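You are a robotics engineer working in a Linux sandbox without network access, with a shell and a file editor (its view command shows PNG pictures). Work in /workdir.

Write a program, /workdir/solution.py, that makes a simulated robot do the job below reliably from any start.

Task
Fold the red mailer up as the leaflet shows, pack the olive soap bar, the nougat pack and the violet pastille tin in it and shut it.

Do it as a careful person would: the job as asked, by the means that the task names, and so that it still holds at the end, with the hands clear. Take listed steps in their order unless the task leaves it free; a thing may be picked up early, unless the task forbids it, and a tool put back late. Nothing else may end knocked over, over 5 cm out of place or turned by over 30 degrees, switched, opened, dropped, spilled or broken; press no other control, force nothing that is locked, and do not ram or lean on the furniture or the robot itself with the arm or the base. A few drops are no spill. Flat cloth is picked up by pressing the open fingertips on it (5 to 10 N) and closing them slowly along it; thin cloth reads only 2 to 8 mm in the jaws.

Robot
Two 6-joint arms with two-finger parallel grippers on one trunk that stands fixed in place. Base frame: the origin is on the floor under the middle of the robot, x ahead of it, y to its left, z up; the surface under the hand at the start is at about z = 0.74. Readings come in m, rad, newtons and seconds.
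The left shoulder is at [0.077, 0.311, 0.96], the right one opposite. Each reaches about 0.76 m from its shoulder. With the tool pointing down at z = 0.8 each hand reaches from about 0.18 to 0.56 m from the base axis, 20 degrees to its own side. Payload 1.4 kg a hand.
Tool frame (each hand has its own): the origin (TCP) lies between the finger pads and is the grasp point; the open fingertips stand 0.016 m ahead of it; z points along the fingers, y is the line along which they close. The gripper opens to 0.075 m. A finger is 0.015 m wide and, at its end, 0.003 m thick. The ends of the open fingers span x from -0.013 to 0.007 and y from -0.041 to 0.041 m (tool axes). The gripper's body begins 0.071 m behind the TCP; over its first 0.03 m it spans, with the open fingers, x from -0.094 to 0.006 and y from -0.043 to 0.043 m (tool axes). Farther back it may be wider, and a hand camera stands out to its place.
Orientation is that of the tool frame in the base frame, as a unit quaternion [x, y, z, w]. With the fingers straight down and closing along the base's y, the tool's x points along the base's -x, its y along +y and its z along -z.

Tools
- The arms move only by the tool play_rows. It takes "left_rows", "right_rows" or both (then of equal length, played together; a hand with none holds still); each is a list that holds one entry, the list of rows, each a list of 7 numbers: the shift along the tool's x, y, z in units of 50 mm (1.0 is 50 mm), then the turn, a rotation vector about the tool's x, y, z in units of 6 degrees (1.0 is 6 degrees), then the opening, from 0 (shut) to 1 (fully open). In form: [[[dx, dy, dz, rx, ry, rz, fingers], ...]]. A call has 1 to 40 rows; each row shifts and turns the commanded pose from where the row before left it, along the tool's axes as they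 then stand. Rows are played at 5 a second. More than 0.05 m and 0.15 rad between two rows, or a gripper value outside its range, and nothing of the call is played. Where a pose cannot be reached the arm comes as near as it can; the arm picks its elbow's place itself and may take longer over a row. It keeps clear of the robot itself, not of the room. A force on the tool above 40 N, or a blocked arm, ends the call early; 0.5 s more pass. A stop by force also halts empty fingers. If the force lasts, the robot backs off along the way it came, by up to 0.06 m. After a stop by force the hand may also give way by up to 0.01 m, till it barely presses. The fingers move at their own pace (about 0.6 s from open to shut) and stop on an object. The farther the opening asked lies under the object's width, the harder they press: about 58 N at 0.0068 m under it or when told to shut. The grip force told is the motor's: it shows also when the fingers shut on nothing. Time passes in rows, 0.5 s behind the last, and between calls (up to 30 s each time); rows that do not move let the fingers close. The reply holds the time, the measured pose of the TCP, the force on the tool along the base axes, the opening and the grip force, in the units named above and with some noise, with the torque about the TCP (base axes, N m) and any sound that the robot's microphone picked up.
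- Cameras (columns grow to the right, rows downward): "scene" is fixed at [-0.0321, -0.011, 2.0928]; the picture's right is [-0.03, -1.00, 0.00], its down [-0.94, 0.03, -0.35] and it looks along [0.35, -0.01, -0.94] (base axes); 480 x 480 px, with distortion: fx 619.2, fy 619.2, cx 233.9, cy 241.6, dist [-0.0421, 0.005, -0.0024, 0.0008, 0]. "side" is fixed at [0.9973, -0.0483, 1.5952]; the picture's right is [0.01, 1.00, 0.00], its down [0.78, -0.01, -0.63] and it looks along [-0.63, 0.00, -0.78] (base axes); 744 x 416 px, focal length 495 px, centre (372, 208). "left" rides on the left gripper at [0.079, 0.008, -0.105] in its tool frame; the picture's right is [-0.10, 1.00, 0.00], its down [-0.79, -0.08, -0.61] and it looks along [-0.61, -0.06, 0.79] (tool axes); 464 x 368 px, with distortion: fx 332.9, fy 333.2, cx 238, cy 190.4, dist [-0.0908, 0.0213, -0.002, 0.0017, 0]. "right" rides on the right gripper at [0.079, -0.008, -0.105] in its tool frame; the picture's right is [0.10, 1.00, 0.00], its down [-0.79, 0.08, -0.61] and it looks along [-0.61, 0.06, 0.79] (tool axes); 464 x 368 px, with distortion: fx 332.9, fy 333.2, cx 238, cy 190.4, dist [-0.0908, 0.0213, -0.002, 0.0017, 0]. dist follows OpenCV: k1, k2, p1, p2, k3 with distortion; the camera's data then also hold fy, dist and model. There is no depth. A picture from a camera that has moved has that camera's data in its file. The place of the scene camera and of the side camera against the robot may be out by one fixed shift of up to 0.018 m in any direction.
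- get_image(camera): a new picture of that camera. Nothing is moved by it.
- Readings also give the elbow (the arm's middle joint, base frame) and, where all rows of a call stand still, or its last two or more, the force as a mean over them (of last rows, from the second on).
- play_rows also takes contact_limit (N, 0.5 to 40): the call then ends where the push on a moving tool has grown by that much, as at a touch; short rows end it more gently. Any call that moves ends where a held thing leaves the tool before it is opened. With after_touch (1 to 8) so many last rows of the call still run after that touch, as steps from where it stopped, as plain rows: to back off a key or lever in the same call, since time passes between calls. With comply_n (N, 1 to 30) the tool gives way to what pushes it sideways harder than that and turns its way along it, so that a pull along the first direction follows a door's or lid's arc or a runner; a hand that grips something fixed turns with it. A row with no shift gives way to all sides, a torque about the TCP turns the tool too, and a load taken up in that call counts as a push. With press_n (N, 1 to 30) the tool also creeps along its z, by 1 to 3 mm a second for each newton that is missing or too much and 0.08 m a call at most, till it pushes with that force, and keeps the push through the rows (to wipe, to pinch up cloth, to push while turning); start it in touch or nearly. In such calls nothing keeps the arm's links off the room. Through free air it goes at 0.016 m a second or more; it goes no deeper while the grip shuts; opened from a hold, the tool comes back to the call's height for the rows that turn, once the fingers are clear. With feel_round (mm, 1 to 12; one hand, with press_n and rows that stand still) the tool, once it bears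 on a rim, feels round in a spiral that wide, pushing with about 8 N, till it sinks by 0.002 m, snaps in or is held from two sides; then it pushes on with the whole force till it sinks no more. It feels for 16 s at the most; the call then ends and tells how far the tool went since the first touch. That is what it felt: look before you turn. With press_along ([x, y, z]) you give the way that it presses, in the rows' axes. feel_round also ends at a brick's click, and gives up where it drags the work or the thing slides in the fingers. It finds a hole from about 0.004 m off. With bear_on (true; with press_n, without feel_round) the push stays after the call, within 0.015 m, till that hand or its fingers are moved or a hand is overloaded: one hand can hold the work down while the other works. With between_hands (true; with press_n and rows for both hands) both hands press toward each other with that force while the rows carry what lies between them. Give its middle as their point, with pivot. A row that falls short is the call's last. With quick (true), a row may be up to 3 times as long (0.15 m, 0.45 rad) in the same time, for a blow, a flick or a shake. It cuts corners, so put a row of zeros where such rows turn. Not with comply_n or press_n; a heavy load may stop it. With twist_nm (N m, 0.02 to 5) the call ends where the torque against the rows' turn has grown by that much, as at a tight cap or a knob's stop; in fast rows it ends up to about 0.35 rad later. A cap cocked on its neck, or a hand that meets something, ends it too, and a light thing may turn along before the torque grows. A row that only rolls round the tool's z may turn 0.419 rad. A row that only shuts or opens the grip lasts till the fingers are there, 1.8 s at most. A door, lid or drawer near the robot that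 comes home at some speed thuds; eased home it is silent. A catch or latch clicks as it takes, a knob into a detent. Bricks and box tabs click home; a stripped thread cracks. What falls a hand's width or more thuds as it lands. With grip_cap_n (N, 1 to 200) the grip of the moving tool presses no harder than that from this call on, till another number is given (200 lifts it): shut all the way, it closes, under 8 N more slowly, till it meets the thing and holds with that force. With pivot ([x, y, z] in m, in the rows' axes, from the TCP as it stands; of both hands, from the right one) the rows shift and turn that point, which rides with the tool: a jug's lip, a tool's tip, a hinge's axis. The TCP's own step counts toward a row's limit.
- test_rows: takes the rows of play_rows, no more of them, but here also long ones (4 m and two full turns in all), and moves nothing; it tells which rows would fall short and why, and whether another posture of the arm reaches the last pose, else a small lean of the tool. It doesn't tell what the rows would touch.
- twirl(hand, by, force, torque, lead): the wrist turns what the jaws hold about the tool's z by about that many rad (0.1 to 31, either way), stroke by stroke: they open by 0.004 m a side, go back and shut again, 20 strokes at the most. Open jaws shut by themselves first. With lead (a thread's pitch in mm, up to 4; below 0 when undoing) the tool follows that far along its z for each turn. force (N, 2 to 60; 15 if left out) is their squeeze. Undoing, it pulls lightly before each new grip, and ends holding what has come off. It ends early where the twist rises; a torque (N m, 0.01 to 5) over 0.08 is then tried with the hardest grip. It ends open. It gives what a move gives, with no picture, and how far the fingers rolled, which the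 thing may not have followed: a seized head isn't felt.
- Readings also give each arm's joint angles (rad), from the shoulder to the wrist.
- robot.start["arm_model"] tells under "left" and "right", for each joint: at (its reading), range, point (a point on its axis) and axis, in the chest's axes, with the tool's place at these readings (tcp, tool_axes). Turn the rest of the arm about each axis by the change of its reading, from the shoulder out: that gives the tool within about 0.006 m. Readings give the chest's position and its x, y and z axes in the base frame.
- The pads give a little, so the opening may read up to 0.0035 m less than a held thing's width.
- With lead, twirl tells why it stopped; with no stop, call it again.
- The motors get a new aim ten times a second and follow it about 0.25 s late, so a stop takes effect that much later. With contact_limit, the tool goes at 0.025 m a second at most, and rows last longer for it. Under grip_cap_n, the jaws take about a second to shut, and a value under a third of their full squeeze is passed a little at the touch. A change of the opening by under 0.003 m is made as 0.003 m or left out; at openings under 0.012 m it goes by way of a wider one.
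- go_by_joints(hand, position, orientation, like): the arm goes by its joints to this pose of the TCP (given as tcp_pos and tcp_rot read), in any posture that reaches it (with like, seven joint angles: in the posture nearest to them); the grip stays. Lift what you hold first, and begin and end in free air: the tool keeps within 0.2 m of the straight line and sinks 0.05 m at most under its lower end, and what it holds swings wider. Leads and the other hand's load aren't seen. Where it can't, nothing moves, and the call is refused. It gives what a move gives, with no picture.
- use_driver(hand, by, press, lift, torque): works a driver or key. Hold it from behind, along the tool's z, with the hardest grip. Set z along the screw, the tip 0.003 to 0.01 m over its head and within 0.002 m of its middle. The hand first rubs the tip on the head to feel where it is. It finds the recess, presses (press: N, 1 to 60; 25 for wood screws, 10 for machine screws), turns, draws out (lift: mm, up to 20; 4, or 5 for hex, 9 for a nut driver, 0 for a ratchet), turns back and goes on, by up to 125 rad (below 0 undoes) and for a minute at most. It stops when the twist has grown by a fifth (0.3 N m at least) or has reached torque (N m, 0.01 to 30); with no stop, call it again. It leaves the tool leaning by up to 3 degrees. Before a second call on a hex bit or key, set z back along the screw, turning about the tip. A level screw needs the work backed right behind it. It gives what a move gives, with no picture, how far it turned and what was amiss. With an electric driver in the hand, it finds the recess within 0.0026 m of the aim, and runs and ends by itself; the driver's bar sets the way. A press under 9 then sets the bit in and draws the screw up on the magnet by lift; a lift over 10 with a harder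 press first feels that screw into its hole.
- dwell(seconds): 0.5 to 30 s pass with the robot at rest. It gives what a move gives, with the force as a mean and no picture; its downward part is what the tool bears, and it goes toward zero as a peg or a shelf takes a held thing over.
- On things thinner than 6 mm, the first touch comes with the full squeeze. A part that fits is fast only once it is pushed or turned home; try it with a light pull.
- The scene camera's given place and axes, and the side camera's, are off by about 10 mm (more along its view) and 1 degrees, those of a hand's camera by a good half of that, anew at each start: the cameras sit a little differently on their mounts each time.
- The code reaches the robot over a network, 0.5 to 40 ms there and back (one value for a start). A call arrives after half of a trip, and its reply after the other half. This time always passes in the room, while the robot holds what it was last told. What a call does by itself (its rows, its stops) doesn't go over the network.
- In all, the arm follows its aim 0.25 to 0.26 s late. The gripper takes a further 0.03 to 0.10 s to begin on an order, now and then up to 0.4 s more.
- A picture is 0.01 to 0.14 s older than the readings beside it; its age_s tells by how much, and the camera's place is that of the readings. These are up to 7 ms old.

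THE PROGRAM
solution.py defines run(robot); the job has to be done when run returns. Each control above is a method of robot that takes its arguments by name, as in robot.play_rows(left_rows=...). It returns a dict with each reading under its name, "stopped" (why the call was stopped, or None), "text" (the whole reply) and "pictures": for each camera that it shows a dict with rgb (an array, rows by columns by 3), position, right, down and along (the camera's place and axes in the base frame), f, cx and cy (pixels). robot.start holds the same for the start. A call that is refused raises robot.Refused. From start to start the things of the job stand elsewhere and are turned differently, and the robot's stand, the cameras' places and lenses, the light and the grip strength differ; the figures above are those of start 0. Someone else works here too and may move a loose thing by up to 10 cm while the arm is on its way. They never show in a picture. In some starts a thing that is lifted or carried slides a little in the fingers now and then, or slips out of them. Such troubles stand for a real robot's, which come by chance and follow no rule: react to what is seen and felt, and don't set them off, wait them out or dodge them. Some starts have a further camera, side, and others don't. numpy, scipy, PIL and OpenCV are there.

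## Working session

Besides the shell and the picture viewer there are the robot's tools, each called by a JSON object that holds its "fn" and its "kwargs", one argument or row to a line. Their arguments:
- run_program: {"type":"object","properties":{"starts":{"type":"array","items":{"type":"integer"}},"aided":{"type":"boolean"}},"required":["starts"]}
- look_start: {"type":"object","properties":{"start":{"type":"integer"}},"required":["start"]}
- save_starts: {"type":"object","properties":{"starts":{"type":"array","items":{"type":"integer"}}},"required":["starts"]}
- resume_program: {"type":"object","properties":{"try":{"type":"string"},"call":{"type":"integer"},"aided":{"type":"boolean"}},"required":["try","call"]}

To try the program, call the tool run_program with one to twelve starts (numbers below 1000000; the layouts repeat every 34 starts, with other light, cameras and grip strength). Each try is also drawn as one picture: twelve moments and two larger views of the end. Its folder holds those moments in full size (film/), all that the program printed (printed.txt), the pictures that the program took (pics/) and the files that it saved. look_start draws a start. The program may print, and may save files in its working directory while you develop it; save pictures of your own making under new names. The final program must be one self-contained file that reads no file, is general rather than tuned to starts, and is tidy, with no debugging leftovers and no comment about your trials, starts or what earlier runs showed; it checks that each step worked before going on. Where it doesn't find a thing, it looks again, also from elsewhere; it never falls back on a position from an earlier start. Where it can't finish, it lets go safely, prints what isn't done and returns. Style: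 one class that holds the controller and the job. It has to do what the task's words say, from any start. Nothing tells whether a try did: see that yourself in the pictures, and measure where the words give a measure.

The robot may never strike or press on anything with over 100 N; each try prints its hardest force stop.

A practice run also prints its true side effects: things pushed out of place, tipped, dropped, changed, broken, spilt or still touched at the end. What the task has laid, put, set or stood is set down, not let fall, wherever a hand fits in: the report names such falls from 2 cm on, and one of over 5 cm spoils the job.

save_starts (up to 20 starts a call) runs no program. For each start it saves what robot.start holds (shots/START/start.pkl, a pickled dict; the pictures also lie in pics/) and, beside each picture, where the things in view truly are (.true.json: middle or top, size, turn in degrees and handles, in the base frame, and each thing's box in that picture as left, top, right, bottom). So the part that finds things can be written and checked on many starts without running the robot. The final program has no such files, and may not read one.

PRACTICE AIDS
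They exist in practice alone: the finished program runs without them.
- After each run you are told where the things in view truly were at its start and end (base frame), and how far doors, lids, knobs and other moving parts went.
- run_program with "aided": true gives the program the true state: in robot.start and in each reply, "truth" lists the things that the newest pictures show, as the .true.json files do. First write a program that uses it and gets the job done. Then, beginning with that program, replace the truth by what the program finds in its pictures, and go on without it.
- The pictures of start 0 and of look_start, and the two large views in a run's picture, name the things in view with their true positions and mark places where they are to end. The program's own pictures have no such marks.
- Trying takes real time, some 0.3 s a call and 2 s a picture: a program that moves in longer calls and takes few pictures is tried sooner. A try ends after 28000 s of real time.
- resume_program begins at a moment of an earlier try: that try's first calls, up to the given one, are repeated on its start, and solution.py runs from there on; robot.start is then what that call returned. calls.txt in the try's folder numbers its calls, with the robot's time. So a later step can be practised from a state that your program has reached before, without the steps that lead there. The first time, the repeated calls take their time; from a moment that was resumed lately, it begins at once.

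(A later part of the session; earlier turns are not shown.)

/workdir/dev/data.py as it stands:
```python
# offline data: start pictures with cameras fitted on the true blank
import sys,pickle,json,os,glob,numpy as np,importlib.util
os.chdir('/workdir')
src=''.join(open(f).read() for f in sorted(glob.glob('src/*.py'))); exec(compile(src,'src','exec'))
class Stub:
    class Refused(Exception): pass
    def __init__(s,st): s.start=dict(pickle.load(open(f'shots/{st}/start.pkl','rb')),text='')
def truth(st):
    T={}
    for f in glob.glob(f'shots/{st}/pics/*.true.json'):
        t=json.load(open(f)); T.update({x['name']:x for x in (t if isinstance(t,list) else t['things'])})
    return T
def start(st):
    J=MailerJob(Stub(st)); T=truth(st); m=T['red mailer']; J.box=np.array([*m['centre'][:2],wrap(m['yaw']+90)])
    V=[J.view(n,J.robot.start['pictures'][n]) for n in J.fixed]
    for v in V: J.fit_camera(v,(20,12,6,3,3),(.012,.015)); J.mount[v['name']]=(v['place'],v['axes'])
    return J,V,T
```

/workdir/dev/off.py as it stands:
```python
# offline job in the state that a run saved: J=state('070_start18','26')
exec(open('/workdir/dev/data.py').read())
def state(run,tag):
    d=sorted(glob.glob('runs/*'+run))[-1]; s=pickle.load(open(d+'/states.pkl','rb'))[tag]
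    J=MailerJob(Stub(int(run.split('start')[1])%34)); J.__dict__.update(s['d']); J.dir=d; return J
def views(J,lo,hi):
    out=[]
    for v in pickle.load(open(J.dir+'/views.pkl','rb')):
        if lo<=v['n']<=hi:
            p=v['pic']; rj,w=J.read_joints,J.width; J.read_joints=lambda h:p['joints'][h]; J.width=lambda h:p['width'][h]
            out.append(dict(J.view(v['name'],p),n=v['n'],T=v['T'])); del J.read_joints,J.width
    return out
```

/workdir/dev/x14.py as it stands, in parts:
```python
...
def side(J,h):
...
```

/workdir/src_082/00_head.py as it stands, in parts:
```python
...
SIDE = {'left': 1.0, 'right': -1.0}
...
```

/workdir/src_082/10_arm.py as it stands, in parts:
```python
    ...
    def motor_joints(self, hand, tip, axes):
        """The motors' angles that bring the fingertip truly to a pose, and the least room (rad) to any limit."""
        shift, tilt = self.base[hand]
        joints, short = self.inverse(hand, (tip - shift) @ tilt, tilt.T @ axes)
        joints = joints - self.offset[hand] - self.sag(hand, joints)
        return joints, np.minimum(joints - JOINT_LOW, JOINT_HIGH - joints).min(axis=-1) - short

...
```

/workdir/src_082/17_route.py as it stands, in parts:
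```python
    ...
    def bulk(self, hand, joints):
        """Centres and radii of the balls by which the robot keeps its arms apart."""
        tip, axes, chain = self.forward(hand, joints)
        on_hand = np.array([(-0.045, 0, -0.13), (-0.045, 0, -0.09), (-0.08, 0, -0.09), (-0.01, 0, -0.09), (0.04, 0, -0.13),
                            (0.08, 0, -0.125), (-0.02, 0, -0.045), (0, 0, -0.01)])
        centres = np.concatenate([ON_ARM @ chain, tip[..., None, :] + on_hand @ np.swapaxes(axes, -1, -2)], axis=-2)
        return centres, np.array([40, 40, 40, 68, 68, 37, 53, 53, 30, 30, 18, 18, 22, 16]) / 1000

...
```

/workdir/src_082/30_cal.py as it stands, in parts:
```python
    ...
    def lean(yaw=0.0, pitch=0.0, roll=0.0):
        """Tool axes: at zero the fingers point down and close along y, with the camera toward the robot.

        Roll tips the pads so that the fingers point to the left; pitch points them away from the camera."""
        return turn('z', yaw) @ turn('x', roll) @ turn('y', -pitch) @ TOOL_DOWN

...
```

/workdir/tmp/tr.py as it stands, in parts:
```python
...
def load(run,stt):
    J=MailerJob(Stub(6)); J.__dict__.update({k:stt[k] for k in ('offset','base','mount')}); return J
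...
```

```bash
cd /workdir && cat src/25_table.py src/30_cal.py
```

```text
    # ------------------------------------------------------------------ the table and the goods

    def survey(self, views):
        """Finds the bare strip of table round the blank: its near, left and right ends and the leaflet's foot."""
        cell = 0.004
        xs, ys = np.arange(0.08, 1.0, cell), np.arange(-0.7, 0.7, cell)
        bare = np.zeros((len(xs), len(ys)))
        for view in views:
            red_green, green_blue, green = np.moveaxis(view['colour'], -1, 0)
            off = np.maximum(np.abs(red_green) / 0.08, np.abs(green_blue) / 0.12)
            votes = 0.9 * ((off < 1) & (np.abs(green) < 0.45)) - 1.1 * ((off > 1.7) | (green < -1.1))
            bare += self.from_above(view, votes * ~(view['red'] | view['hidden']), xs, ys)

        def end(votes, start, way):
            """The index up to which the votes, counted from a start, are most for bare table."""
            return start + way * int(np.cumsum(votes[start::way]).argmax())

        i, j = np.searchsorted(xs, self.at(0.04, 0, 0)[0]), np.searchsorted(ys, self.at(0.04, 0, 0)[1])
        rows = slice(i - 15, i + 35)
        for _ in range(2):
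            right, left = (end(bare[rows].sum(axis=0), j, way) for way in (-1, 1))
            near = end(bare[:, right:left].sum(axis=1), i, -1)
            rows = slice(near, i + 35)
        self.near, self.left, self.right = xs[near], ys[left], ys[right]
        beyond = cv2.blur(bare, (5, 1))
        foot = np.array([xs[end(beyond[:, k] + 0.05, i, 1)] for k in range(right, left + 1)])
        self.far = np.stack([ys[right:left + 1], minimum_filter(median_filter(foot, 41), 5)], axis=1)

    def room_on_table(self, points):
        """How far points keep from the table's near and left edges, from the mat and from the leaflet."""
        x, y = points[..., 0], points[..., 1]
        return np.array([x - self.near, self.left - y, y - self.right, np.interp(y, *self.far.T) - x])

    def clutter(self, without=None):
        """Points on what stands about: the parts on the mat, the leaflets that lean back behind, and the goods."""
        x, y = np.meshgrid(np.arange(self.near, 0.9, 0.008), np.arange(-0.72, 0.5, 0.008))
        foot = np.where(y < self.right, self.near + 0.4, np.interp(y, *self.far.T))
        mat = y < self.right
        for pose in self.goods.values():
            mat &= np.hypot(x - pose[0], y - pose[1]) > 0.07
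        height = np.maximum(0.068 * mat, np.minimum(2 * (x - foot), 0.27) * (y < self.left))
        points = [np.stack([x, y, TABLE + height * part], axis=-1)[height > 0] for part in (0.3, 0.65, 1)]
        for name, pose in self.goods.items():
            outline = self.outline(name, pose)
            points += [np.linspace(outline, outline.mean(axis=0), 4).reshape(-1, 3)] * (name != without)
        return np.vstack(points)

    @staticmethod
    def outline(name, pose, top=THICK):
        """Points round the top face of one of the goods at a pose (x, y, heading of its length)."""
        width, length, _ = GOODS[name]
        around = np.arange(24) * np.pi / 12
        ring = np.stack([np.cos(around), np.sin(around)], axis=1)
        if width != length:
            ring /= np.abs(ring).max(axis=1)[:, None]
        return np.c_[ring * [length / 2, width / 2], np.zeros(24)] @ turn('z', pose[2]).T + [*pose[:2], TABLE + top]

    @staticmethod
    def likeness(name, view, inside):
        """For each pixel, from -1 to 1, how much it looks like one of the goods; 0 where the robot is in the way.

        Inside the box no table shows, and the red card tints the goods. An overexposed channel only gives a bound."""
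        def distance(colours):
            errors = (view['colour'] - np.array(colours)[:, None, None]).astype('f')
            errors[..., :2] *= ~view['glaring'] | (errors[..., :2] > 0)
            errors[..., 2] *= np.where(errors[..., 2] > 0, 0.3, 0.15)
            return np.linalg.norm(errors * [1, 0.8, 1], axis=-1).min(axis=0)

        tints = np.outer(range(1 + 2 * inside), [0.1, -0.02, -0.3])
        others = [(0.61, -0.26, -0.5), (0.9, -0.15, -1.3)] if inside else [
            (0, 0, 0), (0, 0, -0.6), (0.3, -0.13, -0.3), (0.61, -0.26, -0.5), (-0.24, -0.38, -0.8), (-0.26, -0.42, 0.55),
            (-0.55, -0.9, -0.7)]
        mine = distance([colour + tint for colour in GOODS[name][2] for tint in tints])
        rest = distance(others + [GOODS[other][2][0] + tint for other in GOODS if other != name for tint in tints])
        return np.clip(2 * (rest - mine) / (rest + mine), -1, 1) * ~view['hidden']

    def screened(self, view, point):
        """Where in a view the panels are that stand between the camera and a point."""
        return self.silhouette(view, {name: (axes, origin) for name, (axes, origin) in self.frames().items()
                                      if (view['place'] - origin) @ axes[:, 2] * ((point - origin) @ axes[:, 2]) < 0}) > 0

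    def mouth(self, view):
        """Where in a view the open top of the box is."""
        corners = np.array([self.at(a * 0.051, b * 0.084, 0.064) for a, b in ((1, 1), (1, -1), (-1, -1), (-1, 1))])
        return cv2.fillConvexPoly(np.zeros(view['red'].shape, 'u1'), np.round(self.project(view, corners)).astype('i'), 1) > 0

    def spot(self, name, views, around=None, inside=False):
        """The pose of one of the goods: on the strip, within 0.13 m of a place, or in the box; None if it doesn't show."""
        cell, half, top = 0.003, 22, THICK + CARD * inside
        low, high = ([self.near, self.right], [self.near + 0.5, self.left]) if around is None else (
            around[:2] - 0.13, around[:2] + 0.13)
        xs, ys = (np.arange(a - half * cell, b + half * cell, cell) for a, b in zip(low, high))
        images = [self.likeness(name, view, inside) * (self.mouth(view) if inside else 1) for view in views]
        if around is not None:
            images = [image * ~self.screened(view, np.r_[around[:2], TABLE + top]) for view, image in zip(views, images)]
        evidence = np.sum([self.from_above(view, image, xs, ys, top) for view, image in zip(views, images)], axis=0)
        room = self.room_on_table(np.stack(np.meshgrid(xs, ys, indexing='ij'), axis=-1))
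        on_table = (np.moveaxis(room, 0, -1) > [-0.012, -0.012, -0.025, 0.01]).all(axis=-1)
        evidence = np.where(on_table, evidence, np.minimum(evidence, 0)).astype('f')
        orange = np.sum([self.from_above(view, np.clip(10 * view['colour'][..., 1] - 0.35, -0.35, 1) * ~view['hidden'], xs, ys, top)
                         for view in views], axis=0).astype('f')
        best = (0.15 * GOODS[name][0] * GOODS[name][1] / cell ** 2, None)
        for heading in range(0, 180, 10):
            shape, middle = np.zeros((2, 2 * half + 1, 2 * half + 1), 'f')
            for image, share in ((shape, 1), (middle, 0.76)):
                corners = self.outline(name, (0, 0, 0)) * [share, 1, 1] @ turn('z', heading).T
                cv2.fillPoly(image, [np.round(corners[:, 1::-1] / cell + half).astype('i')], 1)
            rim = cv2.dilate(shape, np.ones((7, 7), 'u1')) - shape
            scores = (cv2.matchTemplate(evidence, shape, cv2.TM_CCORR)
                      - cv2.matchTemplate(np.maximum(evidence, 0), rim, cv2.TM_CCORR))
            if name == 'nougat pack' and around is None:
                scores *= cv2.matchTemplate(orange, shape - middle, cv2.TM_CCORR) > 5
            for x, y, _ in self.decoys[name] * (around is None):
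                scores *= np.hypot(xs[half:-half, None] - x, ys[half:-half] - y) > 0.03
            _, score, _, (j, i) = cv2.minMaxLoc(scores)
            if score > best[0]:
                best = (score, np.array([xs[i + half], ys[j + half], heading]))
        if best[1] is None:
            return None
        xs, ys = (np.arange(-0.075, 0.075, 0.0015) + centre for centre in best[1][:2])
        grid = np.stack([*np.meshgrid(xs, ys, indexing='ij'), np.ones((len(xs), len(ys)))], axis=-1).astype('f')
        images = [self.from_above(view, image, xs, ys, top) for view, image in zip(views, images)]

        def shapes(pose):
            upper, lower = self.outline(name, pose, top), self.outline(name, pose, top - THICK)
            for view in views:
                cast = lower + (view['place'] - lower) * THICK / (view['place'][2] - lower[0, 2])
                faces = ConvexHull(np.vstack([upper, cast])[:, :2]).equations.astype('f')
                yield np.clip(0.5 - (grid @ faces.T).max(axis=-1) / 0.003, 0, 1)

        pose = minimize(lambda pose: -sum((shape * image).sum() for shape, image in zip(shapes(pose), images)), best[1],
                        method='Nelder-Mead', options=dict(
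                            initial_simplex=best[1] + np.vstack([np.zeros(3), np.diag([0.004, 0.004, 7])]), maxfev=70)).x
        shown = max((shape * np.sign(image)).sum() / shape.sum() for shape, image in zip(shapes(pose), images))
        return pose if shown > 0.35 else None
    # ------------------------------------------------------------------ calibrating on the flat blank

    @staticmethod
    def lean(yaw=0.0, pitch=0.0, roll=0.0):
        """Tool axes: at zero the fingers point down and close along y, with the camera toward the robot.

        Roll tips the pads so that the fingers point to the left; pitch points them away from the camera."""
        return turn('z', yaw) @ turn('x', roll) @ turn('y', -pitch) @ TOOL_DOWN

    def viewpoints(self, hand, count):
        """Poses as unlike each other as may be from which a hand's camera sees much of the blank."""
        s = SIDE[hand]
        place, axes = self.mount[hand]
        rim = np.vstack([self.rim[name][0] @ frame.T + origin for name, (frame, origin) in self.frames().items()
                         if name not in ('floor', 'back', 'lid')])
        choices = []
        for yaw, (tilt, way), distance, a in itertools.product(
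                range(-150, 61, 30), [(0, 0), (35, 0), (35, -50), (35, -100), (55, -100), (35, 60)],
                (0.22, 0.27, 0.32), (-0.02, 0.08)):
            tool = turn([np.sin(np.radians(s * way)), -np.cos(np.radians(way)), 0], tilt) @ self.lean(s * yaw)
            gaze = tool @ [-0.42, 0, 0.91]
            camera = self.at(a, 0, 0) - distance * gaze
            tip = camera - tool @ place
            joints, room = self.motor_joints(hand, tip, tool)
            seen = (rim - camera) @ tool @ axes
            x, y = seen[:, :2].T / np.maximum(seen[:, 2], 1e-3)
            shown = ((np.abs(x) < 0.65) & (y > -0.55) & (y < np.where(np.abs(x) < 0.2, 0.3, -0.05))).mean()
            if (room > 0.15 and joints[2] > 1 and gaze[2] < -0.6 and shown > 0.4 and tip[2] > TABLE + 0.09 and camera[0] > 0.22
                    and camera[2] > TABLE + 0.13 and 0.27 < tip[0] < 0.54 and s * tip[1] > -0.22):
                choices.append((shown, joints, (tip, tool, 1.0)))
        chosen = [max(choices, key=lambda choice: choice[0])] if choices else []
        while 0 < len(chosen) < min(count, len(choices)):
            chosen.append(max(choices, key=lambda choice: choice[0] * min(
                np.linalg.norm((choice[1] - other[1]) * [1, 1, 1, 2, 2, 1]) for other in chosen)))
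        route = chosen[:1]
        while len(route) < len(chosen):
            route.append(min((choice for choice in chosen if not any(choice is done for done in route)),
                             key=lambda choice: np.abs(choice[1] - route[-1][1]).max()))
        return [choice[2] for choice in route]

    def fingertips(self, views):
        """Pixels of the two open fingertips, where the pictures of one hand show them against colour."""
        colour = np.max([view['light'][..., 0] - view['light'][..., 2] for view in views], axis=0)
        grey = (colour < 0.45 * np.median(colour[:150])).astype('u1')
        found = []
        for y in (-0.039, 0.039):
            point = np.array([0.0045, y, 0.0])
            column, line = self.project(views[0], point, self.mount[views[0]['name']]).astype(int)
            window = cv2.morphologyEx(grey[line - 40:line + 50, column - 35:column + 35], cv2.MORPH_OPEN,
                                      np.ones((3, 3), 'u1'))
            lines, columns = np.nonzero(window)
            if len(lines) > 100 and lines.min() > 2:
                found.append((point, np.array([columns[lines < lines.min() + 2].mean() + column - 35,
                                               lines.min() - 0.5 + line - 40])))
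        return found

    def solve_calibration(self, shots, stated, tips):
        """Joint offsets, camera mounts and the blank's pose that best explain what the hands' cameras saw.

        A shot is a view, its camera's pose in the blank's frame and the whitener of that pose's error.
        Gives each shot's misfit."""
        guess = self.box.copy()
        arm = np.r_[np.radians([0.6, 0.6, 0.6, 4, 1.5, 2.5]), [0.005] * 3, [0.007] * 3, [0.003] * 3, [0.008] * 2]
        slack = np.r_[arm, arm, 0.03, 0.03, 3]

        def apply(x):
            for hand, part in zip(SIDE, x[:-3].reshape(2, -1)):
                self.offset[hand] = part[:6]
                self.mount[hand] = (stated[hand][0] + part[6:9], spin(part[9:12]) @ stated[hand][1])
                # The readings are about right straight ahead of the shoulder, whatever the joints' offsets.
                ahead = np.array([0.35, 0.3 * SIDE[hand], 0.85])
                tilt = spin([*part[15:], 0])
                tip = self.forward(hand, self.inverse(hand, ahead, TOOL_DOWN)[0] + part[:6])[0]
                self.base[hand] = (ahead + part[12:15] - tilt @ tip, tilt)
            self.box = guess + x[-3:]

        def errors(x):
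            apply(x)
            heading, found = turn('z', self.box[2]), []
            for view, (place, axes), whitener in shots:
                self.place_camera(view)
                found.append(whitener @ np.r_[heading.T @ (view['place'] - self.at(0, 0, 0)) - place,
                                              spin_of(heading.T @ view['axes'] @ axes.T)])
            for view, point, pixel in tips:
                found.append((self.project(view, point, self.mount[view['name']]) - pixel) / 1.5)
            return np.concatenate(found)

        x = least_squares(lambda x: np.r_[errors(x), x / slack], np.zeros(len(slack)), x_scale=slack).x
        x = least_squares(lambda x: np.r_[3 * self.robust(errors(x) / 3), x / slack], x, x_scale=slack).x
        misfits = np.sqrt(np.mean(errors(x)[:6 * len(shots)].reshape(-1, 6) ** 2, axis=1))
        for hand in SIDE:
            self.goal[hand] = (*self.true_pose(hand, self.inverse(hand, *self.sent[hand])[0]), *self.goal[hand][2:])
        return misfits

    def shot(self, view, rough):
        """A hand's view of the blank with the camera's pose against it, or None where too little of it shows."""
        if rough:
            seen, _ = self.find_blank([view])
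            if abs(wrap(seen[2] - self.box[2])) < 15:
                back = turn('z', self.box[2] - seen[2])
                view['place'] = self.at(0, 0, 0) + back @ (view['place'] - [seen[0], seen[1], TABLE])
                view['axes'] = back @ view['axes']
        information = self.fit_camera(view, (30, 20, 12, 6, 3, 3), (0.015, 0.06))
        if view['matched'] < 60 or view['missed'] > 0.25 * view['matched']:
            return None
        heading = turn('z', self.box[2])
        both = np.kron(np.eye(2), heading)
        spread = both.T @ np.linalg.inv(information + np.eye(6)) @ both + np.diag([0.0007] * 3 + [0.002] * 3) ** 2
        return (view, (heading.T @ (view['place'] - self.at(0, 0, 0)), heading.T @ view['axes']),
                np.linalg.cholesky(np.linalg.inv(spread)).T)

    def calibrate(self):
        """Finds the blank, and on its known outline the true pose of both arms and of every camera."""
        stated = dict(self.mount)
        self.park(*SIDE)
        fixed = [self.look(name) for name in self.fixed]
        self.box, _ = self.find_blank(fixed)
        shots, tips, close = [], [], []
        for hand in SIDE:
            views = []
            for pose in self.viewpoints(hand, 6):
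                self.travel(hand, pose)
                views.append(self.look(hand))
                shot = self.shot(views[-1], rough=not any(done[0]['name'] == hand for done in shots))
                if shot:
                    shots.append(shot)
                    self.solve_calibration(shots, stated, tips)
            tips += [(views[0], *tip) for tip in self.fingertips(views)]
            close += views
            self.park(hand)
        while True:
            if any(sum(shot[0]['name'] == hand for shot in shots) < 3 for hand in SIDE):
                self.mount = stated
                raise Hindered('the cameras do not agree on the blank')
            misfits = self.solve_calibration(shots, stated, tips)
            if misfits.max() < 3:
                break
            del shots[misfits.argmax()]
        for view in fixed:
            self.fit_camera(view, (20, 12, 6, 3, 3), (0.012, 0.015))
            self.mount[view['name']] = (view['place'], view['axes'])
        for view in close:
            self.place_camera(view)
        for view in fixed + close:
            view['hidden'] = self.robot_mask(view)
        self.survey(fixed + close)
        space = self.free_space(self.clutter())
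        self.stations = {name: self.plan_station(name, space) for name in STATIONS}
```

```bash
cd /workdir && cat dev/mk.py dev/harness.py && cat dev/refit2.py && ls runs | tail -30
```

```text
#!/usr/bin/env python3
# mk.py EXP[:UNTIL] [RUN TAG]  -> solution.py = src + harness + dev/EXP.py, with the state marked TAG in RUN embedded
import sys,glob,pickle,base64,os
os.chdir('/workdir')
src=''.join(open(f).read() for f in sorted(glob.glob('src/*.py')))
if sys.argv[1]!='final':
    st='None'; exp,_,until=sys.argv[1].partition(':')
    S=[]
    for r,tag in zip(sys.argv[2::2],sys.argv[3::2]):
        run=sorted(glob.glob('runs/*'+r))[-1]; s=pickle.load(open(run+'/states.pkl','rb'))[tag]
        s['clock']=[float(l.split()[1]) for l in open(run+'/calls.txt') if l.split()[0]==str(s['n'])][0]; S.append(s); print('resume',os.path.basename(run),'call',s['n'],s['clock'])
    if S: st='pickle.loads(__import__("base64").b64decode(%r))'%base64.b64encode(pickle.dumps(S))
    src=src[:src.index('def run(robot)')]+open('dev/harness.py').read()+'STATE='+st+'\nUNTIL=%r\n'%(until or None)+open('dev/'+exp+'.py').read()
open('solution.py','w').write(src); compile(src,'solution.py','exec')


# ======================= dev harness =======================
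import pickle, time, os, traceback, builtins
def f3(a): return '['+' '.join('%.4g'%(round(float(x),4)) for x in np.ravel(a))+']'
ABBR={'front wall':'front','back wall':'back','tuck flap':'flap','lid':'lid','olive soap bar':'soap bar','violet pastille tin':'pastille tin'}
for _s in SIDE:
    for _a,_b in (('front ear','front ear'),('back ear','back ear'),('outer wall','outer'),('wall top','top'),('inner wall','inner'),('lid wing','wing')): ABBR[_s+' '+_a]=_s+' '+_b
SHORT={n:(''.join(w[0] for w in n.split()).upper() if ' ' in n else n) for n in PANELS}
class Abort(Exception): pass
class Counting:
    def __init__(s,robot,job,n0): s.r=robot; s.n=n0; s.start=robot.start; s.job=job
    def __getattr__(s,k):
        f=getattr(s.r,k)
        if k=='Refused': return f
        def g(**kw):
            s.n+=1; return f(**kw)
        return g
class Dev(MailerJob):
    until=None; max_mishaps=3; spy=()
    def __init__(self,robot,state=None):
        global print
        self.logf=open('log.txt','w'); self.T={}; self.age={}; self.states={}; self.views=[]; self.fits=[]; self.shown={}; self.nstep=0; self.mishaps=0
        super().__init__(Counting(robot,self,0))
        if state: self.__dict__.update(state['d']); self.robot.n=state['n']; self.mishaps=0; self.nstep-=1
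        self.take(robot.start); print=lambda *a:(builtins.print(*a),self.log('!!',*[str(x)[:170] for x in a]))
    def log(self,*a):
        self.logf.write('#%d '%self.robot.n+' '.join(f3(x) if isinstance(x,(np.ndarray,list)) else '%.4g'%x if isinstance(x,float) else str(x) for x in a)+'\n'); self.logf.flush()
    def take(self,r):
        open('texts.txt','a').write('#%d %s\n%s\n'%(self.robot.n,[k for k in r if not k.startswith(('left','right'))],r.get('text','')[:1500]))
        super().take(r)
        if r.get('pictures'):
            for t in r.get('truth') or []:
                n=t['name'].replace('red mailer ',''); n=ABBR.get(n,n); self.T[n]=t; self.age[n]=self.robot.n
        if r.get('heard'): self.log('~ SOUND',r['heard'])
        if r.get('stopped') or 'out of reach' in r.get('text',''): self.log('~ STOP',(r.get('stopped') or '')[:110],re.findall(r'(\w+) hand out of reach.*?\((row.*?)\)',r['text']).__str__())
        if 'left_tcp_pos' in r and hasattr(self,'goal'):
            for h in SIDE:
                open('trace.txt','a').write('#%d %s at %s err %s F %s cmdF %s w %.1f\n'%(self.robot.n,h[0],f3(np.round(self.local(self.pose(h)[0])*1000)),f3(np.round(turn('z',-self.box[2])@(self.pose(h)[0]-self._goal(h)[0])*1000)),f3(np.round(turn('z',-self.box[2])@self.force(h))),f3(np.round(turn('z',-self.box[2])@self._goal(h)[3])),self.width(h)*1000)) if self.pose(h)[0][2]<.96 or abs(self.pose(h)[0][1])<.4 else 0
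        return r
    def _goal(self,h): return getattr(self,'_ends',{}).get(h,self.goal[h])
    def play(self,paths,*a,**k):
        self._ends={h:(*p[-1],FREE)[:4] for h,p in paths.items()}
        try: super().play(paths,*a,**k)
        finally: self._ends={}
    def command(self,hand,tip,axes,force):
        j,m=self.motor_joints(hand,tip,axes)
        if m<0 and self.robot.n!=getattr(self,'_un',0): self._un=self.robot.n; self.log('~ UNREACH',hand,tip,m,j)
        return super().command(hand,tip,axes,force)
    def look(self,name):
        v=super().look(name); v['n']=self.robot.n
        self.views.append(dict(n=self.robot.n,name=name,pic={k:v[k] for k in v if k not in('light','glaring','red_green','red','ground','colour','hidden')},T=dict(self.T),age=dict(self.age))); return v
    def true_box(self):
        m=self.T['red mailer']; return np.array([*m['centre'][:2],wrap(m['yaw']+90)])
    def fit_mailer(self,views,doubtful,*a,**k):
        before=(self.box.copy(),dict(self.fold)); r=super().fit_mailer(views,doubtful,*a,**k); n0=min(v['n'] for v in views)
        self.fits.append(dict(views=[v['n'] for v in views],doubtful=doubtful,before=before,after=(self.box.copy(),dict(self.fold)),T=dict(self.T),age=dict(self.age)))
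        out=[]
        if 'red mailer' in self.T:
            e=self.box-self.true_box(); d=self.box-before[0]; m=self.T['red mailer']
            out.append('e(%.0f %.0f %.0f)'%(e[0]*1e3,e[1]*1e3,wrap(e[2]))*int(max(abs(e[0]+.002),abs(e[1]))>.0025 or abs(wrap(e[2]))>1.5)+' tilt%g'%m['tilt']*int(m['tilt']>1))
            for k in PANELS:
                t=self.T.get(k,{}).get('now'); fresh=self.age.get(k,0)>=n0
                if t is None or k=='floor': continue
                if fresh and (abs(t-self.shown.get(k,0))>3.5 or abs(t-self.fold[k])>9): out.append('%s=%.0f'%(SHORT[k],t)+('/%.0f'%self.fold[k])*int(abs(t-self.fold[k])>3.5)); self.shown[k]=t
                elif not fresh and k in doubtful and len(doubtful)<6: out.append('%s=?/%.0f'%(SHORT[k],self.fold[k]))
        else: d=self.box-before[0]; out+=['%s/%.0f'%(SHORT[k],self.fold[k]) for k in doubtful if abs(self.fold[k])>5]
        self.log('= B(%.0f %.0f %.0f)'%(self.box[0]*1e3,self.box[1]*1e3,wrap(self.box[2])),'d(%.0f %.0f %.0f)'%(d[0]*1e3,d[1]*1e3,wrap(d[2]))*int(max(abs(d[:2]))>.005 or abs(wrap(d[2]))>3),*filter(None,out)); return r
    def spot(self,name,views,*a,**k):
        p=super().spot(name,views,*a,**k); t=self.T.get(name)
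        if p is None: self.log('o',name[:4],'unseen',''.join(v['name'][0] for v in views))
        elif t:
            e=(p[:2]-t['centre'][:2])*1e3; ey=wrap(p[2]-t['yaw']-90,180)*('tin' not in name); inbox=np.abs(self.local(np.array(t['centre']))[:2]).max()<.09
            if max(abs(e))>(9 if len(views)>1 else 4) or abs(ey)>8 or inbox: self.log('o',name[:4],''.join(v['name'][0] for v in views),'e(%.0f %.0f %.0f)'%(*e,ey),*(['in',np.round(self.local(np.array(t['centre']))*1e3),'%.0f'%wrap(t['yaw']+90-self.box[2],180),'t%g'%t['tilt']]*int(inbox)))
        return p
    def mark(self,tag):
        self.states[tag]=pickle.loads(pickle.dumps(dict(n=self.robot.n,d={k:v for k,v in self.__dict__.items() if k not in('robot','logf','states','views','fits','reading','rim','until','max_mishaps','spy')})))
        pickle.dump(self.states,open('states.pkl','wb'))
    def next_step(self):
        s=super().next_step(); self.nstep+=1; self.mark(str(self.nstep)); self.save()
        what=s and (s[1] and (self.make_room(s[1]) or s) or s)[0]; self.log('>',self.nstep,(what or 'END').replace('the ',''))
        if self.until and what and re.search(self.until,what): raise Abort('until')
        return s
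    def recover(self):
        self.mishaps+=1
        for c in self.fixed: self.look(c)
        if self.mishaps>self.max_mishaps: raise Abort('mishaps')
        super().recover()
    def save(self): pickle.dump(self.views,open('views.pkl','wb')); pickle.dump(self.fits,open('fits.pkl','wb'))
    def local(self,p): return turn('z',-self.box[2])@(p-self.at(0,0,0))
    def st(self,tag,h):
        p,R=self.pose(h); self.log(tag,h[0],'at',np.round(self.local(p)*1000,1),'err',np.round(turn('z',-self.box[2])@(p-self.goal[h][0])*1000,1),'F',np.round(turn('z',-self.box[2])@self.force(h),0),'w',self.width(h)*1000)
    def see(self,tag='',*cams):
        n=self.robot.n
        for c in cams or ('side',): self.look(c)
        m=self.T.get('red mailer')
        if m: self.log('  see',tag,'M',np.round(self.local(np.array(m['centre']))*1e3),'%.0f'%wrap(m['yaw']+90-self.box[2]),'t%g'%m['tilt'],*['%s=%.0f'%(SHORT[k],t['now']) for k,t in self.T.items() if k in SHORT and self.age[k]>n and abs(t['now']-self.shown.get(k,0))>2 and self.shown.update({k:t['now']}) is None])
def run(robot):
    J=Dev(robot,STATE and min(STATE,key=lambda s:abs(s['clock']-robot.start.get('clock',s['clock'])))); t0=time.time()
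    try: experiment(J)
    except Abort as e: J.log('ABORT',e)
    except Exception: J.log(traceback.format_exc()[-700:])
    J.log('clock',J.reading.get('clock'),'real %.0f cpu %.0f'%(time.time()-t0,time.process_time())); J.save()
# refit2.py 'RUN:s,s ...' 'settings' [stride]: summary of box errors over saved fits (2 processes); prior = saved prior
exec(open('/workdir/dev/show.py').read().split("if __name__")[0])
import sys,multiprocessing as mp
exec(sys.argv[2]); stride=int(sys.argv[3]) if len(sys.argv)>3 else 3
S=lambda n:(''.join(w[0] for w in n.split()).upper() if ' ' in n else n)
def job(run):
    J=last_state(run); F=pickle.load(open(J.dir+'/fits.pkl','rb')); V={v['n']:v for v in pickle.load(open(J.dir+'/views.pkl','rb'))}; out=[]; E=[]
    def one(n):
        p=V[n]['pic']; J.read_joints=lambda h:p['joints'][h]; J.width=lambda h:p['width'][h]; return dict(J.view(V[n]['name'],p),n=n)
    for i,f in enumerate(F):
        if 'red mailer' not in f['T'] or (i%stride and not 0<len(f['doubtful'])<6) or len(f['doubtful'])>5: continue
        J.box,J.fold=f['before'][0].copy(),dict(f['before'][1]); J.latched={s:all(f['after'][1][s+' '+p]==90 for p in('top','inner','front ear')) for s in SIDE}
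        for k in J.fold:
            if k not in f['doubtful'] and k!='floor' and k in f['T'] and f['age'][k]>=min(f['views']) and abs(J.fold[k]-f['T'][k]['now'])>25: J.fold[k]=f['T'][k]['now']
        vs=[one(n) for n in f['views']]
        if globals().get('SCENE'): vs=[v for v in vs if v['name']!='side']
        try: J.fit_mailer(vs,f['doubtful'])
        except Hindered: out.append('H')
        n0=min(f['views']); m=f['T']['red mailer']; e=J.box-[m['centre'][0]-.002,m['centre'][1],m['yaw']+90]; bad=[]; E.append([e[0]*1e3,e[1]*1e3,wrap(e[2])])
        if max(abs(e[:2]))>.005 or abs(wrap(e[2]))>3: bad.append('(%.0f %.0f %.0f)'%(e[0]*1e3,e[1]*1e3,wrap(e[2])))
        for k in f['doubtful']:
            g=next((g for g in F[i:i+2] if g['age'].get(k,0)>=n0),None)
            if g and k!='floor' and k not in J.locked_creases() and abs(g['T'][k]['now']-J.fold[k])>13 and not ('wing' in k and J.fold['lid']>70): bad.append('%s=%.0f/%.0f'%(S(k),g['T'][k]['now'],J.fold[k]))
        if bad: out.append('#%d '%max(f['views'])+' '.join(bad))
    return run,np.array(E),out
runs=[a.split(':')[0]+'_start'+s for a in sys.argv[1].split() for s in a.split(':')[1].split(',')]
cv2.setNumThreads(1); A=[]
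with mp.Pool(2) as P:
    for run,E,out in P.imap(job,runs): A.append(E); print(run[-7:],np.sqrt((E**2).mean(0)).round(1),' | '.join(out)[:330],flush=True)
A=np.vstack(A); print('n',len(A),'rms',np.sqrt((A**2).mean(0)).round(2),'>4mm',(np.abs(A[:,:2]).max(1)>4).sum(),'>2deg',(np.abs(A[:,2])>2).sum())
075_start20
075_start3
075_start33
075_start4
075_start9
076_start13
076_start14
076_start15
076_start20
076_start3
076_start33
076_start4
076_start9
077_start4
078_start4
079_start4
080_start4
081_start4
083_start13
083_start14
083_start15
083_start33
083_start35
083_start39
083_start41
083_start45
083_start46
083_start50
083_start51
083_start53
```

```bash
cd /workdir && cp -r src src_083b && python3 - <<'E'
import pickle,glob,numpy as np
for f in sorted(glob.glob('shots/*/start.pkl'),key=lambda s:int(s.split('/')[1]))[:48]:
    s=pickle.load(open(f,'rb'));print(f.split('/')[1],np.round(s['pictures']['side']['position'],2),np.round(s['pictures']['scene']['position'],2),end=' | ')
E
echo; cat tmp/g2.py; echo ----; cat tmp/g3.py; echo ---; cat dev/show.py; cat dev/dry.py
```

```text
0 [ 1.   -0.05  1.6 ] [-0.03 -0.01  2.09] | 1 [0.07 0.89 1.63] [-0.   -0.07  1.97] | 2 [ 0.84 -0.29  1.61] [0.19 0.43 2.08] | 3 [ 0.07 -0.61  1.43] [0.3  0.21 1.76] | 4 [0.29 0.6  1.49] [ 0.31 -0.18  1.67] | 5 [0.24 0.79 1.35] [ 0.18 -0.04  1.76] | 6 [0.34 0.52 1.53] [ 0.71 -0.23  1.7 ] | 7 [0.87 0.31 1.62] [0.26 0.32 1.74] | 8 [0.34 0.73 1.46] [ 0.3  -0.15  1.72] | 9 [ 0.31 -0.59  1.48] [0.28 0.05 1.77] | 10 [0.23 0.63 1.39] [ 0.3  -0.15  1.69] | 11 [ 0.42 -0.68  1.42] [0.29 0.17 1.69] | 12 [ 0.14 -0.77  1.3 ] [0.08 0.07 2.01] | 13 [0.14 0.69 1.4 ] [ 0.34 -0.7   1.4 ] | 14 [ 0.02 -0.91  1.66] [ 0.61 -0.    1.81] | 15 [ 0.91 -0.17  1.57] [ 0.11 -0.18  1.72] | 16 [0.06 0.92 1.67] [0.27 0.03 1.78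] | 17 [0.33 0.72 1.36] [ 0.07 -0.18  2.05] | 18 [-0.06  0.87  1.47] [0.37 0.06 1.72] | 19 [0.67 0.45 1.49] [ 0.25 -0.23  1.74] | 20 [ 0.19 -0.92  1.66] [ 0.03 -0.09  2.07] | 21 [0.76 0.27 1.51] [ 0.2  -0.26  1.7 ] | 22 [0.33 0.67 1.57] [0.29 0.08 1.79] | 23 [0.26 0.73 1.39] [ 0.05 -0.12  2.03] | 24 [0.06 0.85 1.54] [ 0.09 -0.14  1.69] | 25 [ 0.34 -0.7   1.43] [ 0.24 -0.01  1.75] | 26 [ 0.13 -0.66  1.39] [0.2  0.04 1.72] | 27 [ 0.43 -0.72  1.41] [ 0.31 -0.15  1.72] | 28 [ 0.39 -0.68  1.46] [0.16 0.1  2.1 ] | 29 [ 0.76 -0.42  1.59] [0.02 0.01 1.73] | 30 [0.14 0.66 1.93] [0.2  0.08 1.77] | 31 [ 0.13 -0.68  1.32] [0.24 0.14 1.74] | 32 [ 0.27 -0.71  1.5 ] [ 0.39 -0.17  1.76] | 33 [-0.   -0.89  1.53] [-0.05  0.21  2.04] | 1000 [-0.17 -0.81  2.18] [ 0.72 -0.03  1.7 ] | 1001 [ 1.09 -0.05  1.43] [ 0.25 -0.16  1.8 ] | 1002 [0.01 1.26 1.89] [ 0.28 -0.04  1.78] | 1003 [ 0.67 -0.56  1.52] [ 0.26 -0.    1.75] | 1004 [0.39 0.73 1.6 ] [0.39 0.04 1.81] | 1005 [ 1.24 -0.07  1.71] [ 0.26 -0.1   1.76] | 1006 [-0.    1.18  1.98] [ 0.21 -0.1   1.76] | 1007 [ 0.21 -0.8   1.33] [ 0.37 -0.23  2.08] | 51234 [1.33 0.22 1.75] [-0.04  0.2   2.08] | 77777 [0.83 0.25 1.52] [-0.08 -0.25  2.02] | 123456 [0.22 0.6  1.32] [ 0.23 -0.15  1.71] | 500001 [ 0.86 -0.36  1.48] [0.07 0.11 1.7 ] | 700003 [ 0.43 -0.65  1.45] [ 0.73 -0.1   2.04] | 999999 [-0.09  0.8   1.63] [ 0.13 -0.15  2.08] | 
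exec(open('/workdir/dev/show.py').read().split("if __name__")[0])
J=state('083_start45','17'); v=views(J,408,408)[0]; print('screened',J.screened(v,np.r_[.686,.173,.757]).mean(), J.spot('pastille tin',[v],J.goods.get('pastille tin',np.array([.686,.173,0]))))
tiles=[]
for run,n in (('083_start51',387),('083_start41',469),('083_start50',547),('083_start51',394)):
    J=last_state(run); F=pickle.load(open(J.dir+'/fits.pkl','rb')); f=min(F,key=lambda f:abs(max(f['views'])-n)); J.box,J.fold=true_state(f,J)
    v=views(J,n,n)[0]; J.weigh(v); c=J.project(v,J.at(0,0,.05)).astype(int); sl=np.s_[c[1]-60:c[1]+60,c[0]-60:c[0]+60]
    m=np.dstack([v['cut']*255,v['hidden']*120+v['glaring'][...,0]*100,v['red']*200]).astype('u1')
    tiles.append(np.vstack([cv2.resize(im[sl],(330,330),interpolation=cv2.INTER_NEAREST) for im in (v['rgb'][...,::-1],m)]))
    g=v['glaring'][...,0]&(J.silhouette(v,J.frames())>0)
    if g.sum(): print(run,g.sum(),np.percentile(v['red_green'][g],[5,25,50,75]).round(2),np.percentile(np.log(v['light'][...,1]/v['light'][...,2])[g],[5,25,50,75,95]).round(2),J.wood[v['name']])
cv2.imwrite('tmp/m.png',np.hstack(tiles))
----
exec(open('/workdir/dev/show.py').read().split("if __name__")[0])
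J=state('083_start45','17'); v=views(J,408,408)[0]
p=np.array([.686,.173,.757]); c=J.project(v,p); print(c,J.wood['left'],J.room_on_table(p),J.far[(J.far[:,0]>.1)&(J.far[:,0]<.22)][::3].round(3).tolist())
x,y=c.astype(int); print(v['colour'][y-12:y+13:6,x].round(2)); L=J.likeness('pastille tin',v,False); print(L[y-20:y+21:4,x-40:x+41:8].round(1))
---
# show.py RUN_startN:call[,call..] ... : views of the fits that ended at these calls, with fitted (yellow) and true (cyan) outlines
exec(open('/workdir/dev/off.py').read())
import sys
def true_state(f,J):
    m=f['T']['red mailer']; box=np.array([m['centre'][0]-.002,m['centre'][1],wrap(m['yaw']+90)]); fold=dict(f['after'][1])
    for k in fold:
        if k in f['T'] and k!='floor': fold[k]=f['T'][k]['now']
    return box,fold
def draw(J,v,states,size=260,half=.17):
    c=J.project(v,np.r_[states[0][0][:2],TABLE+.06]); h=half*v['f']/np.linalg.norm(np.r_[states[0][0][:2],TABLE+.06]-v['place']); k=size/2/h
    if v['name'] in SIDE: c=np.array([232,184]); h=232; k=size/2/h
    M=np.array([[k,0,size/2-k*c[0]],[0,k,size/2-k*c[1]]]); im=cv2.warpAffine(v['rgb'][...,::-1].copy(),M,(size,size),flags=cv2.INTER_CUBIC)
    for (box,fold),col in zip(states,((0,255,255),(255,255,0))):
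        for n,(R,o) in J.frames(box,fold).items():
            if col[0] and np.abs(J.frames(*states[0])[n][0]-R).max()<.15: continue
            p=J.project(v,PANELS[n][3]@R.T+o)@M[:,:2].T+M[:,2]; cv2.polylines(im,[np.round(p*8).astype('i')],True,col,1,cv2.LINE_AA,3)
    cv2.putText(im,'%d %s'%(v['n'],v['name']),(3,12),0,.4,(255,255,255),1); return im
def last_state(run):
    d=sorted(glob.glob('runs/*'+run))[-1]; return state(run,list(pickle.load(open(d+'/states.pkl','rb')))[-1])
if __name__=='__main__':
    tiles=[]
    for arg in sys.argv[1:]:
        run,calls=arg.split(':'); J=last_state(run); F=pickle.load(open(J.dir+'/fits.pkl','rb'))
        for c in calls.split(','):
            f=min(F,key=lambda f:abs(max(f['views'])-int(c)))
            tiles+=[draw(J,v,[f['after']]+([true_state(f,J)] if 'red mailer' in f['T'] else [])) for v in views(J,min(f['views']),max(f['views'])) if v['n'] in f['views']]
    while len(tiles)>4 and len(tiles)%4: tiles.append(np.zeros_like(tiles[0]))
    cv2.imwrite('/workdir/tmp/m.png',np.vstack([np.hstack(tiles[i:i+4]) for i in range(0,len(tiles),4)]))
# dry.py layouts [variant]: kinematic dry run of the whole job (no robot); prints reach and clearance trouble per step
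__name__='x'
exec(open('/workdir/tmp/g1.py').read())
import sys,traceback
class Dry(MailerJob):
    def note(s,t):
        if t not in s.notes: s.notes.append(t)
    def play(s,paths,lives=4,**o):
        n=max(map(len,paths.values())); who=sys._getframe(1).f_code.co_name
        f=sys._getframe(1)
        while f.f_code.co_name in('move','shift','grip','travel','come_to','park','let_go'): f=f.f_back
        who=f.f_code.co_name
        for i in range(n):
            for h,p in paths.items():
                s.goal[h]=(*p[min(i,len(p)-1)],FREE)[:4]; s.sent[h]=s.command(h,s.goal[h][0],s.goal[h][1],s.goal[h][3])
                j,m=s.motor_joints(h,*s.goal[h][:2])
                if m<0.0: s.bad[who+'.'+h[0]]=min(s.bad.get(who+'.'+h[0],(0,0)),(round(m,2),int(np.minimum(j-JOINT_LOW,JOINT_HIGH-j).argmin())+1))
            a=s.apart({h:s.inverse(h,*s.sent[h])[0] for h in SIDE})
            if a<0: s.bad[who+'.apart']=min(s.bad.get(who+'.apart',(0,0)),(round(a,3),0))
            if s.seating and who=='seat_tabs' and (VAR!='prop' or s.goal[OTHER[s.seating]][0][2]>TABLE+.1 or any(s.latched.values())): s.latched[s.seating]=True
    def pose(s,h): return s.goal[h][:2] if hasattr(s,'goal') else super().pose(h)
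    def width(s,h):
        n=sys._getframe(1).f_locals.get('name'); return GOODS[n][0] if n in GOODS else .003
    def wait(s,t): pass
    def look(s,n): return {'name':n}
    def fit_mailer(s,v,d):
        s.box=np.r_[s.box[:2],wrap(s.box[2])]; s.fold.update(s.locked_creases())
        if any(s.latched.values()): s.fold.update(back=89,front=90)
        if VAR=='pull' and sys._getframe(2).f_code.co_name=='lift_side' and 'outer' in d[0]: s.fold[d[0]]=13
    def gaze(s,*a,**k):
        v=super().gaze(*a,**k)
        if not v: s.note('nogaze:'+sys._getframe(2).f_code.co_name+a[0][0])
        elif len(a)>4 and a[4]: s.slopes.append(int(np.degrees(np.arccos(-(s.goal[a[0]][1]@[-.42,0,.91])[2]))))
        return v
    def find(s,n,views=None): s.goods[n]=s.goods.get(n,s.keep.get(n))
    def pull_nearer(s,n): s.note('pull'+n[0]); s.goods[n]=s.goods[n]+[-.1,0,0]
    def spot(s,n,views,around=None,inside=False):
        if inside:
            p=PACKING[n]; off=np.array([-.03,0,0]) if VAR=='push' and sys._getframe(2).f_code.co_name=='pack' else 0
            return s.box+turn('z',s.box[2])@(np.array([p.a+p.slide,p.b,p.heading])+off)
        return s.goods[n]
    def recover(s): raise
VAR=sys.argv[2] if len(sys.argv)>2 else ''
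for k in eval(sys.argv[1]):
    J=setup(k); J.__class__=Dry; J.notes=[]; J.bad={}; J.keep={}; J.slopes=[]; t0=time.time()
    sp=J.free_space(*[J.clutter()]) if 0 else None
    g,J.goods=J.goods,{}; sp=J.free_space(J.clutter()); J.stations={n:J.plan_station(n,sp) for n in STATIONS}; J.goods=g
    try:
        import io
        with contextlib.redirect_stdout(io.StringIO()) as o: J.park(*SIDE); J.do()
        end=o.getvalue()[:8] if 'shut.' in o.getvalue() else o.getvalue()
    except Exception as e: end='ERR '+' < '.join(f.name for f in traceback.extract_tb(e.__traceback__)[:1:-1])+' '+repr(e)
    print(k,end,*J.notes,' '.join('%s%s/%d'%(a,*b) for a,b in J.bad.items()),J.slopes,'%.0fs'%(time.time()-t0),flush=True)
```

```bash
cd /workdir && cat > tmp/pk.py <<'E'
exec(open('/workdir/dev/off.py').read())
import pickle,glob
cams=[]
for f in sorted(glob.glob('shots/*/start.pkl'),key=lambda s:int(s.split('/')[1])):
    s=pickle.load(open(f,'rb')); cams.append([np.array(s['pictures'][c]['position']) for c in ('side','scene')])
J=state('083_start45','17'); J.offset={h:np.zeros(6) for h in SIDE}
work=np.array(list(itertools.product(np.linspace(.3,.55,5),np.linspace(-.2,.2,7),(.74,.85))))
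def hid(h,j,cam):
    c,r=J.bulk(h,j); d=work-cam; d/=np.linalg.norm(d,axis=1)[:,None]
    return (np.linalg.norm(np.cross((c-cam)[:,None],d),axis=-1)<r[:,None]+.015).any(0).mean()
for name,sw,rad,z in [('now',36,.236,.97)]+[('',sw,rad,z) for sw in (60,80,100,120) for rad in (.2,.26) for z in (.97,)]:
    H=[]
    for cs in cams:
        t=0;row=[]
        for cam in cs:
            t=0
            for h,s in SIDE.items():
                tip=np.array([.06+rad*np.cos(np.radians(sw)),s*(.3+rad*np.sin(np.radians(sw))),z])
                j,m=J.motor_joints(h,tip,J.lean(0 if name else s*(sw-36)))
                t+=hid(h,j,cam)
            row.append(t)
        H.append(row)
    H=np.array(H); print(name,sw,rad,z,'room %.2f'%m,j.round(2),'mean',H.mean(0).round(2),'max',H.max(0).round(2),'n>.25',(H>.25).sum(0))
E
export OMP_NUM_THREADS=1; python3 tmp/pk.py; python3 - <<'E'
import cv2,numpy as np,glob
ims=[cv2.resize(cv2.imread(sorted(glob.glob('/workdir/shots/%d/pics/*side.png'%k))[0]),(496,277)) for k in (0,2,15,21,1001,1005,51234,29,7)]
cv2.imwrite('/workdir/tmp/m.png',np.vstack([np.hstack(ims[i:i+3]) for i in (0,3,6)]))
E
```

```text
now 36 0.236 0.97 room 0.19 [-0.55 -0.01  1.8   1.34  1.57 -0.55] mean [0.49 0.01] max [1.  0.7] n>.25 [29  1]
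 60 0.2 0.97 room 0.18 [-0.96 -0.13  1.92  1.35  1.58 -0.54] mean [0.3 0. ] max [1. 0.] n>.25 [19  0]
 60 0.26 0.97 room 0.19 [-0.98  0.09  1.7   1.35  1.58 -0.56] mean [0.32 0.  ] max [1. 0.] n>.25 [20  0]
 80 0.2 0.97 room 0.18 [-1.31 -0.13  1.91  1.35  1.58 -0.54] mean [0.12 0.  ] max [0.99 0.  ] n>.25 [10  0]
 80 0.26 0.97 room 0.19 [-1.33  0.1   1.69  1.35  1.58 -0.56] mean [0.12 0.  ] max [1. 0.] n>.25 [8 0]
 100 0.2 0.97 room 0.18 [-1.65 -0.12  1.9   1.35  1.58 -0.54] mean [0.02 0.  ] max [0.54 0.  ] n>.25 [1 0]
 100 0.26 0.97 room 0.19 [-1.67  0.11  1.68  1.35  1.58 -0.55] mean [0.02 0.  ] max [0.63 0.  ] n>.25 [1 0]
 120 0.2 0.97 room 0.18 [-2.   -0.12  1.89  1.35  1.58 -0.53] mean [0. 0.] max [0.03 0.  ] n>.25 [0 0]
 120 0.26 0.97 room 0.18 [-2.02  0.11  1.67  1.35  1.58 -0.55] mean [0. 0.] max [0.01 0.  ] n>.25 [0 0]
```

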